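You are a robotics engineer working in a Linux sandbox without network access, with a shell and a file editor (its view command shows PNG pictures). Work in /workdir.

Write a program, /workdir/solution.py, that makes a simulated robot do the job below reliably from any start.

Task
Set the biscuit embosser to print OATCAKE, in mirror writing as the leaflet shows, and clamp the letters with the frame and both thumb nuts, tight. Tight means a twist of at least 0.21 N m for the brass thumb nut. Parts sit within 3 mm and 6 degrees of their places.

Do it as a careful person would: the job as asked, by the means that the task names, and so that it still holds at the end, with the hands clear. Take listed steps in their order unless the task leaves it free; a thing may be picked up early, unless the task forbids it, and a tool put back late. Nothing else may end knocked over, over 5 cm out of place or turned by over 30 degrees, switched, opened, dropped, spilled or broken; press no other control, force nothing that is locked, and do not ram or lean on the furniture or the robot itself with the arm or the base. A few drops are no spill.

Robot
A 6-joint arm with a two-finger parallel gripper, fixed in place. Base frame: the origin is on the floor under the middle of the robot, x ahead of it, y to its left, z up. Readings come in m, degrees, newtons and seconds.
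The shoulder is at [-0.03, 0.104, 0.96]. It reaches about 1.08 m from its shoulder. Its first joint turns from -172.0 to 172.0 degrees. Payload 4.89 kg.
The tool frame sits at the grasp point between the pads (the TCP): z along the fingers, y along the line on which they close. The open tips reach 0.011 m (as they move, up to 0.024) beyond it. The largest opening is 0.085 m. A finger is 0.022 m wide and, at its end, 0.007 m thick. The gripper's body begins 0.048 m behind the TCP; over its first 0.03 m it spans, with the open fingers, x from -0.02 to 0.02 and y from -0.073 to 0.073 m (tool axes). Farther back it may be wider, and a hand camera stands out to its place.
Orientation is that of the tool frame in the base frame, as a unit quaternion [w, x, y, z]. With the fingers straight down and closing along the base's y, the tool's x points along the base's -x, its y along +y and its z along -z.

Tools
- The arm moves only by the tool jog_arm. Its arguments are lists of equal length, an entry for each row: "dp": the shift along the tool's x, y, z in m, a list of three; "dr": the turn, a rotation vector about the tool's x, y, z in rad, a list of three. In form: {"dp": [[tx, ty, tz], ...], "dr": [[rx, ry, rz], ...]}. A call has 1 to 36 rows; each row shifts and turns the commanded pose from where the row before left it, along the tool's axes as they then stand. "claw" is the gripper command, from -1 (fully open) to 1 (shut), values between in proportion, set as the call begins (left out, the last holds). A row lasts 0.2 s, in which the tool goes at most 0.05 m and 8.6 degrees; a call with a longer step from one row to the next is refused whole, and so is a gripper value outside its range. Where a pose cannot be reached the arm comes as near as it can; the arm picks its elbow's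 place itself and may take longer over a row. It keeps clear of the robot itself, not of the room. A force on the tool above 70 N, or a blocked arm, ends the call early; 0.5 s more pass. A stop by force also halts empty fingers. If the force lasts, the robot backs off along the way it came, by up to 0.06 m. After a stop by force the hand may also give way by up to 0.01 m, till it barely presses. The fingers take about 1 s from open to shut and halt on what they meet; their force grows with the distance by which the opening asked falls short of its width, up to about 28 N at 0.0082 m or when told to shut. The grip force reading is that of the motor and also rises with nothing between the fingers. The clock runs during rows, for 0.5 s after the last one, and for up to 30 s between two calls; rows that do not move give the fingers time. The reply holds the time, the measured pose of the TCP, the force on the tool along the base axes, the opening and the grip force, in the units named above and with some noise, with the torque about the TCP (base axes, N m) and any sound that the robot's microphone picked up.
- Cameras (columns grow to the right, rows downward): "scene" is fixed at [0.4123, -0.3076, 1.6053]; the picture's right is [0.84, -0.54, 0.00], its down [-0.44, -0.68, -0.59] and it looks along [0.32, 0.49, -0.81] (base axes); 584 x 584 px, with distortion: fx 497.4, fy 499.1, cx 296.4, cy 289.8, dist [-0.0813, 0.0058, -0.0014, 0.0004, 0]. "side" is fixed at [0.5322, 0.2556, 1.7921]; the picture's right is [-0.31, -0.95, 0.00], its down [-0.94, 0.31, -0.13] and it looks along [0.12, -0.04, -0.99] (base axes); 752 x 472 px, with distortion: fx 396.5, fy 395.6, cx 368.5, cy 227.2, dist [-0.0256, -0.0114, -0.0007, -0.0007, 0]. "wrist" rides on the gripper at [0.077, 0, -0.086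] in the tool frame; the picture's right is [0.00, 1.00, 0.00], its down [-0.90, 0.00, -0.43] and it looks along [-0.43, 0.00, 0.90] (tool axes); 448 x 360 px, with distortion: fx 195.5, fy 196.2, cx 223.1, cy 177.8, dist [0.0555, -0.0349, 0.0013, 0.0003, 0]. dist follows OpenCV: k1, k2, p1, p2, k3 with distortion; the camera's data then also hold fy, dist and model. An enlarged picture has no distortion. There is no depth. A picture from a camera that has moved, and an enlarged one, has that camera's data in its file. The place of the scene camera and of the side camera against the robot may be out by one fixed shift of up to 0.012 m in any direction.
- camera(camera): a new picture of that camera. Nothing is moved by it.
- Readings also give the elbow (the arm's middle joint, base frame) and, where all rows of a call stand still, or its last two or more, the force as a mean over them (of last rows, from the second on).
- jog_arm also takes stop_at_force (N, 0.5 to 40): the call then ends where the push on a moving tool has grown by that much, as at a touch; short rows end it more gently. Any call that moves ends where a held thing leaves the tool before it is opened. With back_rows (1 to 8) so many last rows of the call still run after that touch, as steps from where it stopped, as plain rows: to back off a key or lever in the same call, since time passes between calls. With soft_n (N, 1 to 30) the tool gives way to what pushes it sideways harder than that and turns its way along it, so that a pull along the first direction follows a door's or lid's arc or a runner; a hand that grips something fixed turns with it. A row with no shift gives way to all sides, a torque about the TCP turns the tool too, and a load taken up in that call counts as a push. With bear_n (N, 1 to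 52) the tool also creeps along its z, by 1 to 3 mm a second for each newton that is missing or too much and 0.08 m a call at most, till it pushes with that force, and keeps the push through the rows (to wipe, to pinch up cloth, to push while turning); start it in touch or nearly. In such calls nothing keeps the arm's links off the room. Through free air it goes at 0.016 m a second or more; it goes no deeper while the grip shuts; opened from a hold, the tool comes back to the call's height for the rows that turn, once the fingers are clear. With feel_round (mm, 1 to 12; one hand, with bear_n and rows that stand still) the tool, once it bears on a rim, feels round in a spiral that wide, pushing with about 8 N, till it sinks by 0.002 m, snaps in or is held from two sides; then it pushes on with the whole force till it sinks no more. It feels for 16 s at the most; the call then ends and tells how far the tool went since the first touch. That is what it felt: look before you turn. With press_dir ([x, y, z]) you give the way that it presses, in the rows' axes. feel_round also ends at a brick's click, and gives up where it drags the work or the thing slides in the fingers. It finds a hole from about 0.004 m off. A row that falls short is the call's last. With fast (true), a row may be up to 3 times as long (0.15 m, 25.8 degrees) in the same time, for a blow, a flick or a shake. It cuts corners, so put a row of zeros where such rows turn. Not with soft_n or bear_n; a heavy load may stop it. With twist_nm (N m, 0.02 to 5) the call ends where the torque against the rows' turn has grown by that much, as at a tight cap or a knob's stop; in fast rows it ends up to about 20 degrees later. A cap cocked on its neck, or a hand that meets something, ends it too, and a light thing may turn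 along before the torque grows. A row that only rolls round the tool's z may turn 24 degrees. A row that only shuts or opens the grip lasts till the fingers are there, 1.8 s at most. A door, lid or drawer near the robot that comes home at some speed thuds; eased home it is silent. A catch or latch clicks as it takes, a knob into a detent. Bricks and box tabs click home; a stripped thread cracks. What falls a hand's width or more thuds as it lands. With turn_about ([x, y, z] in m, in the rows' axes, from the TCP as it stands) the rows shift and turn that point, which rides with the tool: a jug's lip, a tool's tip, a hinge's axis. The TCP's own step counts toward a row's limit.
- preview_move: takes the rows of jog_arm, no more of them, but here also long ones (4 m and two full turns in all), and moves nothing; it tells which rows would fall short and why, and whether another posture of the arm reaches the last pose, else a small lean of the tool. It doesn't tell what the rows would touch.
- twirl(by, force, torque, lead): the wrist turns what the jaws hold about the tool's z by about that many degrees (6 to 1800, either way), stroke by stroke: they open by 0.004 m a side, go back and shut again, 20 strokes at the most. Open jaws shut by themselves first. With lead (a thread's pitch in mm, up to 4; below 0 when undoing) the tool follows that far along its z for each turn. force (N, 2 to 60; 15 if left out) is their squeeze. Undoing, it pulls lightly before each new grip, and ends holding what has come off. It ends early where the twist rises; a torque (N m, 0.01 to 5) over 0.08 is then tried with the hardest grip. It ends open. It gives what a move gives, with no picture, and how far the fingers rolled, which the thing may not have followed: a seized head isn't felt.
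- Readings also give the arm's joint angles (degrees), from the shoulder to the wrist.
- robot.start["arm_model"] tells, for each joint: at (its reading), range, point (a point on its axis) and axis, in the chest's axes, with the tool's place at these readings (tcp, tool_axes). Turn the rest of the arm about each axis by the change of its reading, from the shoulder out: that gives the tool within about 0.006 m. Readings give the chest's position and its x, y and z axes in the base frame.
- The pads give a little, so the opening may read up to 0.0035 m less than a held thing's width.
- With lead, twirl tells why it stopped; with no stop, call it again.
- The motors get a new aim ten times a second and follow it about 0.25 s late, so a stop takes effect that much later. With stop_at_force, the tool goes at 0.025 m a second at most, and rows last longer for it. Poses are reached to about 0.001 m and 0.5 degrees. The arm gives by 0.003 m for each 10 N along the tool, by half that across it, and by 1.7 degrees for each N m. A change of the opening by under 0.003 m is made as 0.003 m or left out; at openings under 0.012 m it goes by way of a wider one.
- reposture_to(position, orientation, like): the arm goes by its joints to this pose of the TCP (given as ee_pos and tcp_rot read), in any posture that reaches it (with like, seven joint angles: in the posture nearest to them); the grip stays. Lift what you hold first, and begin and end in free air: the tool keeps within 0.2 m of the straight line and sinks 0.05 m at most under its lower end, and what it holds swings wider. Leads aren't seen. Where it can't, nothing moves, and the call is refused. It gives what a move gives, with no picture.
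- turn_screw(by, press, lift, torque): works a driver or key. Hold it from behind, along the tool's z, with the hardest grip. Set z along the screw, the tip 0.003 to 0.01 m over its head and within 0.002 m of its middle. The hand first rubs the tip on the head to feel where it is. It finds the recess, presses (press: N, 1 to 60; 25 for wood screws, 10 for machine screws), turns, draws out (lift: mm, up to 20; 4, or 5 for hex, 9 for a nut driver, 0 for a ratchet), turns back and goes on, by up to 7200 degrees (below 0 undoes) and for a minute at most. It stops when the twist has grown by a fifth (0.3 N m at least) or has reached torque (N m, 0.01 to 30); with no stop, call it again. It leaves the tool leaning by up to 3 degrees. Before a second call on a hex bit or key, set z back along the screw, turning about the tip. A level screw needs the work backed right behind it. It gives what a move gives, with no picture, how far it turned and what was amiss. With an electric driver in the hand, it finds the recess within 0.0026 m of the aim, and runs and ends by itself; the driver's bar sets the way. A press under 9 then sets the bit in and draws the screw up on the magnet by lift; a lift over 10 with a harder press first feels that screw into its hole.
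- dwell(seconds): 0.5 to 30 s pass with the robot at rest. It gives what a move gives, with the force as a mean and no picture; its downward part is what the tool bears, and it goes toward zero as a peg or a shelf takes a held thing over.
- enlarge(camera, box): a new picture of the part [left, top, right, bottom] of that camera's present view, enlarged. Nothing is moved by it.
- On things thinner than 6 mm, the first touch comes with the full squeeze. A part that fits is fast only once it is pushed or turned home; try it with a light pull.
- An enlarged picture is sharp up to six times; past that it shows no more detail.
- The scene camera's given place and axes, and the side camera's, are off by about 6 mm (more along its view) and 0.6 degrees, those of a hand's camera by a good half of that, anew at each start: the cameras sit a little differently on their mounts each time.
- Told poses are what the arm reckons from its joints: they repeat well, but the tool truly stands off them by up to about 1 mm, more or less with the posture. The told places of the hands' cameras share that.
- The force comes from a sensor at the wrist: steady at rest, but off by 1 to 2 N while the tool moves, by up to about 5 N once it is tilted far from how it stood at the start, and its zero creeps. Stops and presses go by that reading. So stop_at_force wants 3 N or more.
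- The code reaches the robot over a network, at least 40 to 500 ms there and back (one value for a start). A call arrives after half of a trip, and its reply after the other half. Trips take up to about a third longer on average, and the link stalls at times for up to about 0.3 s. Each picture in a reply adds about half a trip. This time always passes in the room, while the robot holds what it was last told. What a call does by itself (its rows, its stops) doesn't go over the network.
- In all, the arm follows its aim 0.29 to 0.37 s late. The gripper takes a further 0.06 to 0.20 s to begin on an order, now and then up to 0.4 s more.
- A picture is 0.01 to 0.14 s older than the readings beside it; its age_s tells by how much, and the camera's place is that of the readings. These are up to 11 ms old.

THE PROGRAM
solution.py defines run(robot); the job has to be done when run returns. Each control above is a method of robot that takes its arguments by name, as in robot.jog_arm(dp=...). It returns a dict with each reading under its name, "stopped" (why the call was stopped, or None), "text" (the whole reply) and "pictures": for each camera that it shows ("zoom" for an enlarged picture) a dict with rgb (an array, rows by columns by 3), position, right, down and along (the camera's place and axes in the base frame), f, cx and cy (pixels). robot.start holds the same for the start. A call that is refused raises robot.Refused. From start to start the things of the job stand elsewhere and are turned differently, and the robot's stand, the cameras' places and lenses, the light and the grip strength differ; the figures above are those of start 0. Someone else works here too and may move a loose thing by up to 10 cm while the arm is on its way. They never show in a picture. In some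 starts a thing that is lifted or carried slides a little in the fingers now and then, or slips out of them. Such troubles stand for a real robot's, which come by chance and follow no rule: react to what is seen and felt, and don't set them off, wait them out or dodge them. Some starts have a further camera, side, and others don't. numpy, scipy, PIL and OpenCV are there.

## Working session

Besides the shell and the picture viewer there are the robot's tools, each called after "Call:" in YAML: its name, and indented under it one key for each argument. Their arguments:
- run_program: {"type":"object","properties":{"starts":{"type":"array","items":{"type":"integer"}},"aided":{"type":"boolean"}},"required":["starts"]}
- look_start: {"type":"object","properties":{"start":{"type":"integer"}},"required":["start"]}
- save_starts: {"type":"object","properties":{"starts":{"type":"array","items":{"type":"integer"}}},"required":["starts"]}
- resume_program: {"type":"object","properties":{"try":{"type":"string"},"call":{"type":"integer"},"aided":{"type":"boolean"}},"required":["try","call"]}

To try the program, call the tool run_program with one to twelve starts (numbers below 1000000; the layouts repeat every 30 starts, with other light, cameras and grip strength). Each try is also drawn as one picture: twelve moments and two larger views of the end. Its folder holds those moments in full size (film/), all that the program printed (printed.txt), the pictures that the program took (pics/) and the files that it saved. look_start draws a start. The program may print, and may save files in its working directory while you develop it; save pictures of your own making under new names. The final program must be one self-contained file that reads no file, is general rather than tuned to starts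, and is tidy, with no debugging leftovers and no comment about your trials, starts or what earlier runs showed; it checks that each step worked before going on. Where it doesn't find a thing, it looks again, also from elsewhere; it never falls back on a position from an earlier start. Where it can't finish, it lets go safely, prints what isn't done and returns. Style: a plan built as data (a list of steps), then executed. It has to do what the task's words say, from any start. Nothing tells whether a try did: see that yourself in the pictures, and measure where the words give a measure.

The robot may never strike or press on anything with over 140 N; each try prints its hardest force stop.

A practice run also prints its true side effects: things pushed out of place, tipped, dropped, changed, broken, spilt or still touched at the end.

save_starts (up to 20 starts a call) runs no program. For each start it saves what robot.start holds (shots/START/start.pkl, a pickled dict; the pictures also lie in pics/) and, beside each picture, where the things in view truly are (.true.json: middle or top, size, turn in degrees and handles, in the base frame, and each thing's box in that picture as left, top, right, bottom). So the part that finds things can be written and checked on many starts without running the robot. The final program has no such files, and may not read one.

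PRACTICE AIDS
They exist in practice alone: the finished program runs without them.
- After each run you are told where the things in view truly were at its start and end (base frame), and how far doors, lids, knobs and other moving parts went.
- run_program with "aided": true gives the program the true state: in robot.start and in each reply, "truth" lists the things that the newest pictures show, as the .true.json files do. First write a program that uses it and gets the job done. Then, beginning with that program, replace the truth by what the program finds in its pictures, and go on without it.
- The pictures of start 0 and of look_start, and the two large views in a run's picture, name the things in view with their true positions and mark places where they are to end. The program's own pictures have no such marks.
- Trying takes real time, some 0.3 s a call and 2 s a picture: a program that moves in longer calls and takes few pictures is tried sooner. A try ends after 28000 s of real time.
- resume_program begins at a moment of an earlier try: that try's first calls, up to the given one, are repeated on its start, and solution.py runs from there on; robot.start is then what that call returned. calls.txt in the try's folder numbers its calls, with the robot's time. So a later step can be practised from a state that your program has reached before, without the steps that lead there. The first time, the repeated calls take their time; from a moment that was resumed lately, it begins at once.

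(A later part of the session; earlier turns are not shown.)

Call:
run_program:
  starts: [35,6,14,37]

```text
start 35: the program ran to its end; ended at 1043 s after 505 calls; force stops 0; side effects: none; picture: runs/016_start35/film.png
truly, at the start (base frame, m): embosser bed middle [0.865, 0.15, 0.774], turned -90.0 degrees; letter o block middle [0.925, 0.268, 0.766], turned 3.0 degrees; letter a block middle [0.848, -0.176, 0.766], turned -59.0 degrees; letter t block middle [0.807, 0.319, 0.765], turned -58.0 degrees; letter c block middle [0.95, 0.063, 0.766], turned -147.0 degrees; letter a block middle [0.784, -0.165, 0.766], turned -122.0 degrees; letter k block middle [0.64, 0.259, 0.755], turned 1.0 degrees; letter e block middle [0.911, -0.209, 0.766], turned 131.0 degrees; clamp frame middle [0.725, 0.15, 0.767], turned -90.0 degrees; brass thumb nut middle [0.722, 0.501, 0.758], turned -61.0 degrees; brass thumb nut middle [0.696, -0.093, 0.758], turned -114.0 degrees; letter l block middle [0.815, -0.05, 0.766], turned -81.0 degrees
truly, at the end (base frame, m): embosser bed middle [0.887, 0.067, 0.774], turned -83.0 degrees; letter o block middle [0.897, -0.01, 0.778], turned 97.0 degrees; letter a block middle [0.894, 0.015, 0.777], turned -83.0 degrees; letter t block middle [0.89, 0.041, 0.777], turned -83.0 degrees; letter c block middle [0.887, 0.067, 0.778], turned -83.0 degrees; letter a block middle [0.884, 0.093, 0.777], turned -83.0 degrees; letter k block middle [0.881, 0.118, 0.777], turned -83.0 degrees; letter e block middle [0.878, 0.145, 0.778], turned -83.0 degrees; clamp frame middle [0.888, 0.066, 0.775], turned -83.0 degrees; brass thumb nut middle [0.722, 0.501, 0.758], turned -61.0 degrees; brass thumb nut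 middle [0.901, -0.044, 0.788], turned 85.0 degrees; letter l block middle [0.815, -0.05, 0.766], turned -81.0 degrees; blue prep board middle [0.835, 0.15, 0.752], turned -90.0 degrees; embosser leaflet middle [1.108, 0.15, 0.873], turned -90.0 degrees
truly, parts that move: ticket lever turns from 0 (shut) to 55 (open) degrees: -0 at the start, -0 to -0 on the way, -0 at the end; counter bell button slides from 0 (shut) to 4 (open) mm: -0 at the start, -0 to -0 on the way, -0 at the end; next customer button slides from 0 (shut) to 4 (open) mm: -0 at the start, -0 to -0 on the way, -0 at the end
tud': the arm was stopped on its way (stopped in row 2: the held thing left the tool; the commanded pose is now the measured one)
#470 t966 v150 let_go
#471 t968 v150 survey
       fit106 board v [150, 151, 152] [ 0.09 -0.09  2.84  0.   -0.    0.03] 0.68
       fit107 frame v [150, 151, 152] [-0.21 -2.84 11.76  0.   -0.    0.38] 0.90
       fit108 frame v [150, 151, 152] [-0.21 -2.85 -0.22  0.   -0.    0.38] 0.90
       fit109 frame v [150, 151, 152] [-0.2  -2.12  9.53  4.09 -0.58  0.24] 0.85
       fit110 frame v [150, 151, 152] [-0.19 -2.12 -2.45  4.04 -0.58  0.25] 0.85
       identify R [906.8 419.6 748.6] yaw -93.4 tilt 0.0 0.88 v [154, 155]
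       identify L [815.9 -51.1 748.6] yaw -81.4 tilt 0.0 0.92 v [156]
       identify nut [882.3  12.6 748.6] yaw 0.0 tilt 0.0 0.00 v [156]
#487 t994 v158 inspect 4
       identify nut [874.8  14.  779.8] yaw 3.6 tilt 0.1 0.94 v [158, 159, 160, 161]
       identify nut [723.8 500.2 748.6] yaw -1.6 tilt 0.0 0.94 v [153]
   level 748.6 [('frame', [872, 125, 774], 0), ('bed', [872, 125, 773], 0), ('A', [871, 151, 776], 0), ('A', [873, 73, 776], 0), ('E', [870, 203, 776], 0), ('O', [874, 47, 776], 0), ('K', [870, 177, 776], 0), ('T', [872, 99, 776], 0), ('C', [872, 125, 776], 0), ('R', [907, 420, 764], 0), ('L', [816, -51, 764], 0), ('nut', [875, 14, 788], 0), ('nut', [724, 500, 757], 0)]
#495 t1015 v162 ready_bed
#495 t1015 v162 set_block 2
#495 t1015 v162 set_block 1
#495 t1015 v162 set_block 0
#495 t1015 v162 set_block 6
#495 t1015 v162 set_block 5
#495 t1015 v162 set_block 4
#495 t1015 v162 set_block 3
#495 t1015 v162 lay_frame
#495 t1015 v162 put_nut 1
#495 t1015 v162 restage nut
#495 t1015 v162 pick nut grip(c0.0 w29) 0.045
       fit111 nut v [162] [ 0.34 -0.08  0.    0.    0.   30.49] 0.96
#502 t1038 v163 set_down
     #503 {'dp': 4} p [899.7 -51.3 839.8] F [-0.5, 0.1, -0.1] T [-0.01, -0.07, 0.0] w 0.0 stopped in row 4: the held thing left the tool; the commanded pose is 
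Trouble at 'put the right nut on its stud': the arm was stopped on its way (stopped in row 4: the held thing left the tool; the commanded pose is now the measured one)
#503 t1039 v163 let_go
Not done: put the right nut on its stud
Not done: run the right nut down
Not done: put the left nut on its stud
Not done: run the left nut down
Not done: turn the left nut to 0.1 N m
Not done: turn the right nut to 0.2 N m
Not done: turn the left nut to 0.33 N m
Not done: turn the right nut to 0.33 N m
Not done: check the result
#505 t1043 v163 END cpu 92

start 6: the program ran to its end; ended at 1801 s after 1006 calls; force stops 0; side effects: none; picture: runs/016_start6/film.png
truly, at the start (base frame, m): embosser bed middle [0.801, 0.175, 0.774], turned -89.0 degrees; letter o block middle [0.874, 0.294, 0.766], turned -57.0 degrees; letter a block middle [0.774, -0.166, 0.766], turned 112.0 degrees; letter t block middle [0.88, 0.46, 0.765], turned 111.0 degrees; letter c block middle [0.871, 0.12, 0.766], turned -3.0 degrees; letter a block middle [0.655, -0.029, 0.766], turned 23.0 degrees; letter k block middle [0.543, 0.216, 0.755], turned 100.0 degrees; letter e block middle [0.693, -0.161, 0.766], turned -65.0 degrees; clamp frame middle [0.625, 0.2, 0.767], turned -90.0 degrees; brass thumb nut middle [0.53, 0.311, 0.748], turned -19.0 degrees; brass thumb nut middle [0.57, -0.073, 0.758], turned -147.0 degrees; letter l block middle [0.715, 0.0, 0.766], turned -81.0 degrees; raspberry pot middle [0.525, -0.477, 0.763], turned -90.0 degrees; plum pot middle [0.6, -0.477, 0.763], turned -90.0 degrees; gooseberry pot middle [0.45, -0.477, 0.763], turned -90.0 degrees; apricot pot middle [0.675, -0.477, 0.763], turned -90.0 degrees
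truly, at the end (base frame, m): embosser bed middle [0.823, 0.003, 0.774], turned -90.0 degrees; letter o block middle [0.823, -0.075, 0.778], turned -90.0 degrees; letter a block middle [0.823, 0.029, 0.777], turned -90.0 degrees; letter t block middle [0.823, -0.023, 0.777], turned -90.0 degrees; letter c block middle [0.823, 0.003, 0.778], turned -90.0 degrees; letter a block middle [0.823, -0.049, 0.777], turned -90.0 degrees; letter k block middle [0.822, 0.055, 0.777], turned -89.0 degrees; letter e block middle [0.823, 0.081, 0.778], turned -90.0 degrees; clamp frame middle [0.823, 0.003, 0.775], turned -90.0 degrees; brass thumb nut middle [0.53, 0.311, 0.748], turned -19.0 degrees; brass thumb nut middle [0.823, -0.109, 0.788], turned 162.0 degrees; letter l block middle [0.715, 0.0, 0.766], turned -81.0 degrees; blue prep board middle [0.735, 0.2, 0.752], turned -90.0 degrees; embosser leaflet middle [1.008, 0.2, 0.873], turned -90.0 degrees
truly, parts that move: ticket lever turns from 0 (shut) to 55 (open) degrees: -0 at the start, -0 to -0 on the way, -0 at the end; counter bell button slides from 0 (shut) to 4 (open) mm: -0 at the start, -0 to -0 on the way, -0 at the end; next customer button slides from 0 (shut) to 4 (open) mm: -0 at the start, -0 to -0 on the way, -0 at the end; queue back button slides from 0 (shut) to 4 (open) mm: -0 at the start, -0 to -0 on the way, -0 at the end
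0.65 -0.    0.    0.    0.43] 0.40
       fit136 bed v [373, 374, 365] [ 0.12  0.02 -0.13  0.    0.   -0.01] 0.39
       identify R [807.5 471.5 745.3] yaw -92.9 tilt 0.0 0.58 v [369, 370]
#924 t1643 v375 inspect 1
       identify R [804.8 471.1 749.9] yaw -94.3 tilt 0.2 0.83 v [375, 376, 377, 378]
       identify C [826.5   5.2 745.3] yaw -90.4 tilt 0.0 0.40 v [371, 372]
#932 t1660 v379 inspect 1
       identify A [823.4  30.3 761.9] yaw -90.0 tilt 0.4 0.77 v [379, 380, 381, 382]
       identify L [714.1   2.1 745.3] yaw -81.6 tilt 0.0 0.55 v [366, 371, 372]
#940 t1678 v383 inspect 1
       identify L [715.3   1.2 749.7] yaw -81.0 tilt 0.1 0.88 v [383, 384, 385, 386]
       identify O [826.5 -77.6 745.3] yaw 95.2 tilt 0.0 0.50 v [371, 372]
#948 t1694 v387 inspect 1
       identify O [823.5 -73.8 762. ] yaw -89.7 tilt 0.1 0.82 v [387, 388, 389, 390]
       identify A [826.6 -50.1 745.3] yaw -90.5 tilt 0.0 0.55 v [371, 372]
#956 t1710 v391 inspect 1
       identify A [823.6 -47.7 761.9] yaw -90.0 tilt 0.5 0.80 v [391, 392, 393, 394]
       identify T [826.7 -22.2 745.3] yaw -89.9 tilt 0.0 0.53 v [371, 372]
#964 t1725 v395 inspect 1
       identify C [823.2   4.5 762. ] yaw -90.1 tilt 0.1 0.81 v [395, 396, 397, 398]
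       identify E [828.1  73.  745.3] yaw -91.5 tilt 0.0 0.74 v [371]
#972 t1739 v399 inspect 1
       identify L [826.8  63.5 746.4] yaw -40.1 tilt 27.9 0.26 v [399, 400, 401, 402]
       identify T [830.2 -36.5 745.3] yaw -91.0 tilt 0.0 0.59 v [371, 372]
#980 t1754 v403 inspect 1
       identify T [823.3 -21.8 762. ] yaw -90.0 tilt 0.2 0.90 v [403, 404, 405, 406]
       identify nut [531.3 310.5 735.3] yaw -0.7 tilt 0.0 0.83 v [367]
       identify nut [ 829.8 -122.7  745.3] yaw 9.3 tilt 0.0 1.00 v [371, 372]
       identify nut [ 834.8 -151.1  745.3] yaw 12.3 tilt 0.0 0.29 v [371, 372]
#988 t1769 v407 inspect 4
       identify blank [862.6   3.7 745.3] yaw 4.6 tilt 0.0 0.26 v [371, 372]
#996 t1784 v411 inspect 0
       identify blank [867.8  -0.6 787. ] yaw -179.6 tilt 152.3 0.16 v [411, 412, 413, 414]
Trouble at 'put the right nut on its stud': not found: bed, K, E
#1004 t1798 v415 let_go
Not done: put the right nut on its stud
Not done: run the right nut down
Not done: put the left nut on its stud
Not done: run the left nut down
Not done: turn the left nut to 0.1 N m
Not done: turn the right nut to 0.2 N m
Not done: turn the left nut to 0.33 N m
Not done: turn the right nut to 0.33 N m
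Not done: check the result
#1006 t1801 v415 END cpu 209

start 14: the program ran to its end; ended at 1985 s after 1054 calls; force stops 0; side effects: none; picture: runs/016_start14/film.png
truly, at the start (base frame, m): embosser bed middle [0.947, 0.213, 0.774], turned -83.0 degrees; letter o block middle [0.91, 0.396, 0.766], turned 102.0 degrees; letter a block middle [0.898, -0.01, 0.766], turned 175.0 degrees; letter t block middle [0.85, 0.529, 0.765], turned 27.0 degrees; letter c block middle [0.854, 0.138, 0.766], turned -74.0 degrees; letter a block middle [0.679, -0.073, 0.766], turned -100.0 degrees; letter k block middle [0.652, 0.167, 0.761], turned -54.0 degrees; letter e block middle [0.858, -0.101, 0.766], turned 154.0 degrees; clamp frame middle [0.725, 0.25, 0.767], turned -90.0 degrees; brass thumb nut middle [0.657, 0.423, 0.753], turned -105.0 degrees; brass thumb nut middle [0.657, 0.004, 0.753], turned -36.0 degrees
truly, at the end (base frame, m): embosser bed middle [0.92, 0.203, 0.774], turned -78.0 degrees; letter o block middle [0.936, 0.127, 0.778], turned 102.0 degrees; letter a block middle [0.931, 0.153, 0.777], turned -78.0 degrees; letter t block middle [0.926, 0.178, 0.777], turned -78.0 degrees; letter c block middle [0.92, 0.204, 0.778], turned -78.0 degrees; letter a block middle [0.915, 0.229, 0.777], turned -78.0 degrees; letter k block middle [0.91, 0.255, 0.777], turned -78.0 degrees; letter e block middle [0.905, 0.28, 0.778], turned -78.0 degrees; clamp frame middle [0.92, 0.204, 0.775], turned -79.0 degrees; brass thumb nut middle [0.657, 0.423, 0.753], turned -105.0 degrees; brass thumb nut middle [0.657, 0.004, 0.753], turned -36.0 degrees; blue prep board middle [0.835, 0.25, 0.752], turned -90.0 degrees;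 letter r block middle [0.905, 0.52, 0.766], turned -94.0 degrees
truly, parts that move: counter bell button slides from 0 (shut) to 4 (open) mm: -0 at the start, -0 to -0 on the way, -0 at the end; next customer button slides from 0 (shut) to 4 (open) mm: -0 at the start, -0 to -0 on the way, -0 at the end
2, 443] [-5.7  -5.43  0.49  0.   -0.    0.33] 0.75
       fit152 frame v [441, 442, 443] [-4.52 -4.88 11.62  0.58  0.29  0.46] 0.73
       fit153 frame v [441, 442, 443] [-3.46 -4.16 -1.6   1.08  0.36  0.5 ] 0.74
       fit154 bed v [449, 450, 441] [-0.41  2.89 -0.   -0.    0.   -0.05] 0.66
       fit155 bed v [449, 450, 441] [ 0.16  0.24 -0.82  0.   -0.   -0.31] 0.73
       identify E [912.9 280.7 746.7] yaw -78.1 tilt 0.0 0.57 v [446, 447]
#988 t1851 v451 inspect 1
       identify T [908.  279.5 749.1] yaw -158.6 tilt 28.0 0.29 v [451, 452, 453, 454]
       identify R [907.7 520.  746.7] yaw -93.8 tilt 0.0 0.79 v [445, 446]
       identify A [923.8 227.8 746.7] yaw -79.4 tilt 0.0 0.62 v [446, 447]
#996 t1867 v455 inspect 1
       identify K [962.5 227.2 737.6] yaw 20.4 tilt 61.7 0.14 v [455, 456, 457, 458]
       identify O [945.7 120.4 746.7] yaw 99.4 tilt 0.0 0.83 v [447]
#1004 t1883 v459 inspect 1
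       identify O [937.  128.3 761.3] yaw -78.5 tilt 0.3 0.88 v [459, 460, 461, 462]
       identify A [940.4 147.2 746.7] yaw -79.8 tilt 0.0 0.93 v [447]
#1012 t1898 v463 inspect 1
       identify A [932.  153.7 761.3] yaw -78.4 tilt 0.6 0.91 v [463, 464, 465, 466]
       identify L [815.7  47.8 746.7] yaw -82.5 tilt 0.0 0.68 v [442, 447, 448]
       identify L [935.2 168.6 746.7] yaw 102.4 tilt 0.0 0.59 v [446, 447]
#1020 t1914 v467 inspect 1
       identify C [921.2 204.5 761.4] yaw -78.5 tilt 0.2 0.88 v [467, 468, 469, 470]
       identify T [937.7 161.3 746.7] yaw -88.1 tilt 0.0 0.51 v [446, 447]
#1028 t1930 v471 inspect 1
       identify T [926.5 179.  761.4] yaw -78.4 tilt 0.4 0.93 v [471, 472, 473, 474]
       identify nut [656.4   4.7 736.7] yaw 21.6 tilt 0.0 0.45 v [441, 442]
#1036 t1945 v475 inspect 4
       identify nut [664.2   4.9 747.3] yaw 11.8 tilt 53.1 0.95 v [475, 476, 477, 478]
       identify nut [653.  422.2 736.7] yaw 2.9 tilt 0.0 0.63 v [443]
#1044 t1962 v479 inspect 4
       identify nut [663.8 423.6 746.7] yaw 12.1 tilt 49.6 0.96 v [479, 480, 481, 482]
Trouble at 'lay the frame over the letters': not found: A, K, E
#1052 t1979 v483 let_go
Not done: lay the frame over the letters
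Not done: put the right nut on its stud
Not done: run the right nut down
Not done: put the left nut on its stud
Not done: run the left nut down
Not done: turn the left nut to 0.1 N m
Not done: turn the right nut to 0.2 N m
Not done: turn the left nut to 0.33 N m
Not done: turn the right nut to 0.33 N m
Not done: check the result
#1054 t1984 v483 END cpu 220

start 37: the program ran to its end; ended at 1397 s after 702 calls; force stops 0; side effects: none; picture: runs/016_start37/film.png
truly, at the start (base frame, m): embosser bed middle [0.844, 0.179, 0.774], turned 73.0 degrees; letter o block middle [0.958, 0.172, 0.766], turned 127.0 degrees; letter a block middle [0.977, -0.084, 0.766], turned 100.0 degrees; letter t block middle [0.807, 0.408, 0.765], turned 80.0 degrees; letter c block middle [0.964, -0.019, 0.766], turned 119.0 degrees; letter a block middle [0.63, -0.002, 0.756], turned 52.0 degrees; letter k block middle [0.634, 0.466, 0.751], turned -125.0 degrees; letter e block middle [0.956, -0.143, 0.766], turned 107.0 degrees; clamp frame middle [0.725, 0.2, 0.767], turned -90.0 degrees; brass thumb nut middle [0.695, 0.535, 0.758], turned -147.0 degrees; brass thumb nut middle [0.773, -0.09, 0.758], turned -19.0 degrees; letter l block middle [0.815, 0.0, 0.766], turned -81.0 degrees; blue prep board middle [0.835, 0.2, 0.752], turned -90.0 degrees
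truly, at the end (base frame, m): embosser bed middle [0.844, 0.178, 0.774], turned 73.0 degrees; letter o block middle [0.82, 0.104, 0.777], turned 73.0 degrees; letter a block middle [0.851, 0.203, 0.777], turned -108.0 degrees; letter t block middle [0.836, 0.154, 0.777], turned -107.0 degrees; letter c block middle [0.843, 0.178, 0.777], turned -107.0 degrees; letter a block middle [0.828, 0.129, 0.777], turned -107.0 degrees; letter k block middle [0.859, 0.228, 0.777], turned -107.0 degrees; letter e block middle [0.866, 0.252, 0.777], turned -107.0 degrees; clamp frame middle [0.843, 0.179, 0.775], turned -107.0 degrees; brass thumb nut middle [0.877, 0.285, 0.786], turned 169.0 degrees; brass thumb nut middle [0.81, 0.071, 0.786], turned -140.0 degrees; letter l block middle [0.815, 0.0, 0.766], turned -81.0 degrees; blue prep board middle [0.836, 0.2, 0.752], turned -90.0 degrees; embosser leaflet middle [1.11, 0.212, 0.873], turned -90.0 degrees
truly, parts that move: ticket lever turns from 0 (shut) to 55 (open) degrees: -0 at the start, -0 to -0 on the way, -0 at the end; counter bell button slides from 0 (shut) to 4 (open) mm: -0 at the start, -0 to -0 on the way, -0 at the end; next customer button slides from 0 (shut) to 4 (open) mm: -0 at the start, -0 to -0 on the way, -0 at the end
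[0.08, -0.07, -0.02] w 0.0281 stopped in row 6: the torque grew by the amount asked; the commanded p
     #629 {'dp': 11, 'claw': 1.0, 'twist_nm': 0.09} p [810.   69.5 810.3] F [-0.7, -0.6, -0.7] T [0.06, -0.09, -0.06] w 0.0275 stopped in row 5: the torque grew by the amount asked; the commanded p
     #649 {'dp': 11, 'claw': 1.0, 'twist_nm': 0.09} p [810.   70.1 810.5] F [-1.6, -0.9, -0.4] T [0.15, -0.32, -0.12] w 0.0275 stopped in row 5: the torque grew by the amount asked; the commanded p
#666 t1337 v128   twist [ 0.1  -0.01 -0.01]
#666 t1337 v128 tighten -1 0.33
#666 t1337 v128 measure_nut nut
       fit114 frame v [128, 129] [ 0.67 -0.15 -0.    0.   -0.   -0.54] 0.92
       fit115 nut v [128] [-0.25 -1.35  0.37  0.    0.   -1.92] 0.92
       fit116 nut v [128] [-0.22 -1.35 -3.62  0.    0.   -1.15] 0.91
#669 t1340 v130   height -0.38
     #674 {'dp': 11, 'claw': 1.0, 'twist_nm': 0.09} p [876.9 283.2 810.5] F [0.2, -0.6, -0.4] T [0.14, -0.07, 0.13] w 0.0284 stopped in row 2: the torque grew by the amount asked; the commanded p
#677 t1353 v130   twist [-0.01 -0.18  0.01]
#677 t1353 v130 tighten 1 0.33
#677 t1353 v130 measure_nut nut
       fit117 frame v [130, 131] [-0.35 -0.42 -0.    0.    0.   -0.02] 0.90
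       fit118 nut v [130] [ 1.    1.12  0.68 -0.    0.    0.98] 0.92
       fit119 nut v [130] [ 0.98  1.14 -3.31 -0.    0.    0.97] 0.93
#680 t1356 v132   height -0.18
     #685 {'dp': 11, 'claw': 1.0, 'twist_nm': 0.09} p [809.7  69.9 810.7] F [-0.6, -1.1, -0.7] T [0.16, -0.14, -0.22] w 0.0275 stopped in row 5: the torque grew by the amount asked; the commanded p
#697 t1385 v132   twist [ 0.05 -0.12  0.  ]
#697 t1385 v132 check_result
       fit120 frame v [132, 133] [ 0.64 -0.68 -0.   -0.    0.    0.09] 0.92
       fit121 T v [132, 133] [-0.13  0.73 -0.   -0.   -0.   -0.13] 0.98
       fit122 frame v [132, 133] [ 0.   -0.02 -0.   -0.    0.   -0.02] 0.83
       fit123 E v [132, 133] [ 0.87  0.81 -0.   -0.   -0.    0.01] 0.98
       fit124 A v [132, 133] [-0.33  0.36 -0.   -0.   -0.   -0.15] 0.92
       fit125 C v [132, 133] [ 0.23  0.79 -0.   -0.   -0.   -0.01] 0.83
       fit126 nut v [132, 133] [ 0.01  0.33 -0.   -0.    0.   -1.54] 0.93
       fit127 nut v [132, 133] [ 0.78  1.32 -0.    0.   -0.    6.08] 0.90
       fit128 O v [132, 133] [ 0.05 -0.43 -0.    0.   -0.   -0.46] 0.92
       fit129 K v [132, 133] [ 0.41  0.47 -0.   -0.   -0.    0.3 ] 0.89
       fit130 A v [132, 133] [ 0.32  0.51 -0.   -0.   -0.    0.1 ] 0.90
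#702 t1397 v134 END cpu 37
```

```bash
cd /workdir; ls; ls src dev; wc -l src/*; ls runs | tail -8
```

```text
__pycache__
build.sh
dev
pics
runs
shots
solution.py
src
start0
dev:
a.png
b.png
base.py
c1.py
c2.py
c3.py
c4.py
data.py
exp1.py
exp2.py
exp3.py
exp4.py
exp5.py
expbase.py
g1.py
geo.py
geo2.py
grid0.png
grid1.png
h1.py
h2.py
lib.py
log.py
m1.py
m2.py
mount19.pkl
r1.py
sheet.py
t1.py
t2.py
truth.py
v1.py
v2.py

src:
p0_head.py
p1_shapes.py
p2_vision.py
p3_arm.py
p4_find.py
p5_bench.py
p6_eyes.py
p7_hands.py
p8_job.py
p9_plan.py
   98 src/p0_head.py
  194 src/p1_shapes.py
  248 src/p2_vision.py
  136 src/p3_arm.py
  149 src/p4_find.py
  110 src/p5_bench.py
  248 src/p6_eyes.py
  234 src/p7_hands.py
  278 src/p8_job.py
   47 src/p9_plan.py
 1742 total
014_start42
014_start43
014_start45
015_start1
016_start14
016_start35
016_start37
016_start6
```

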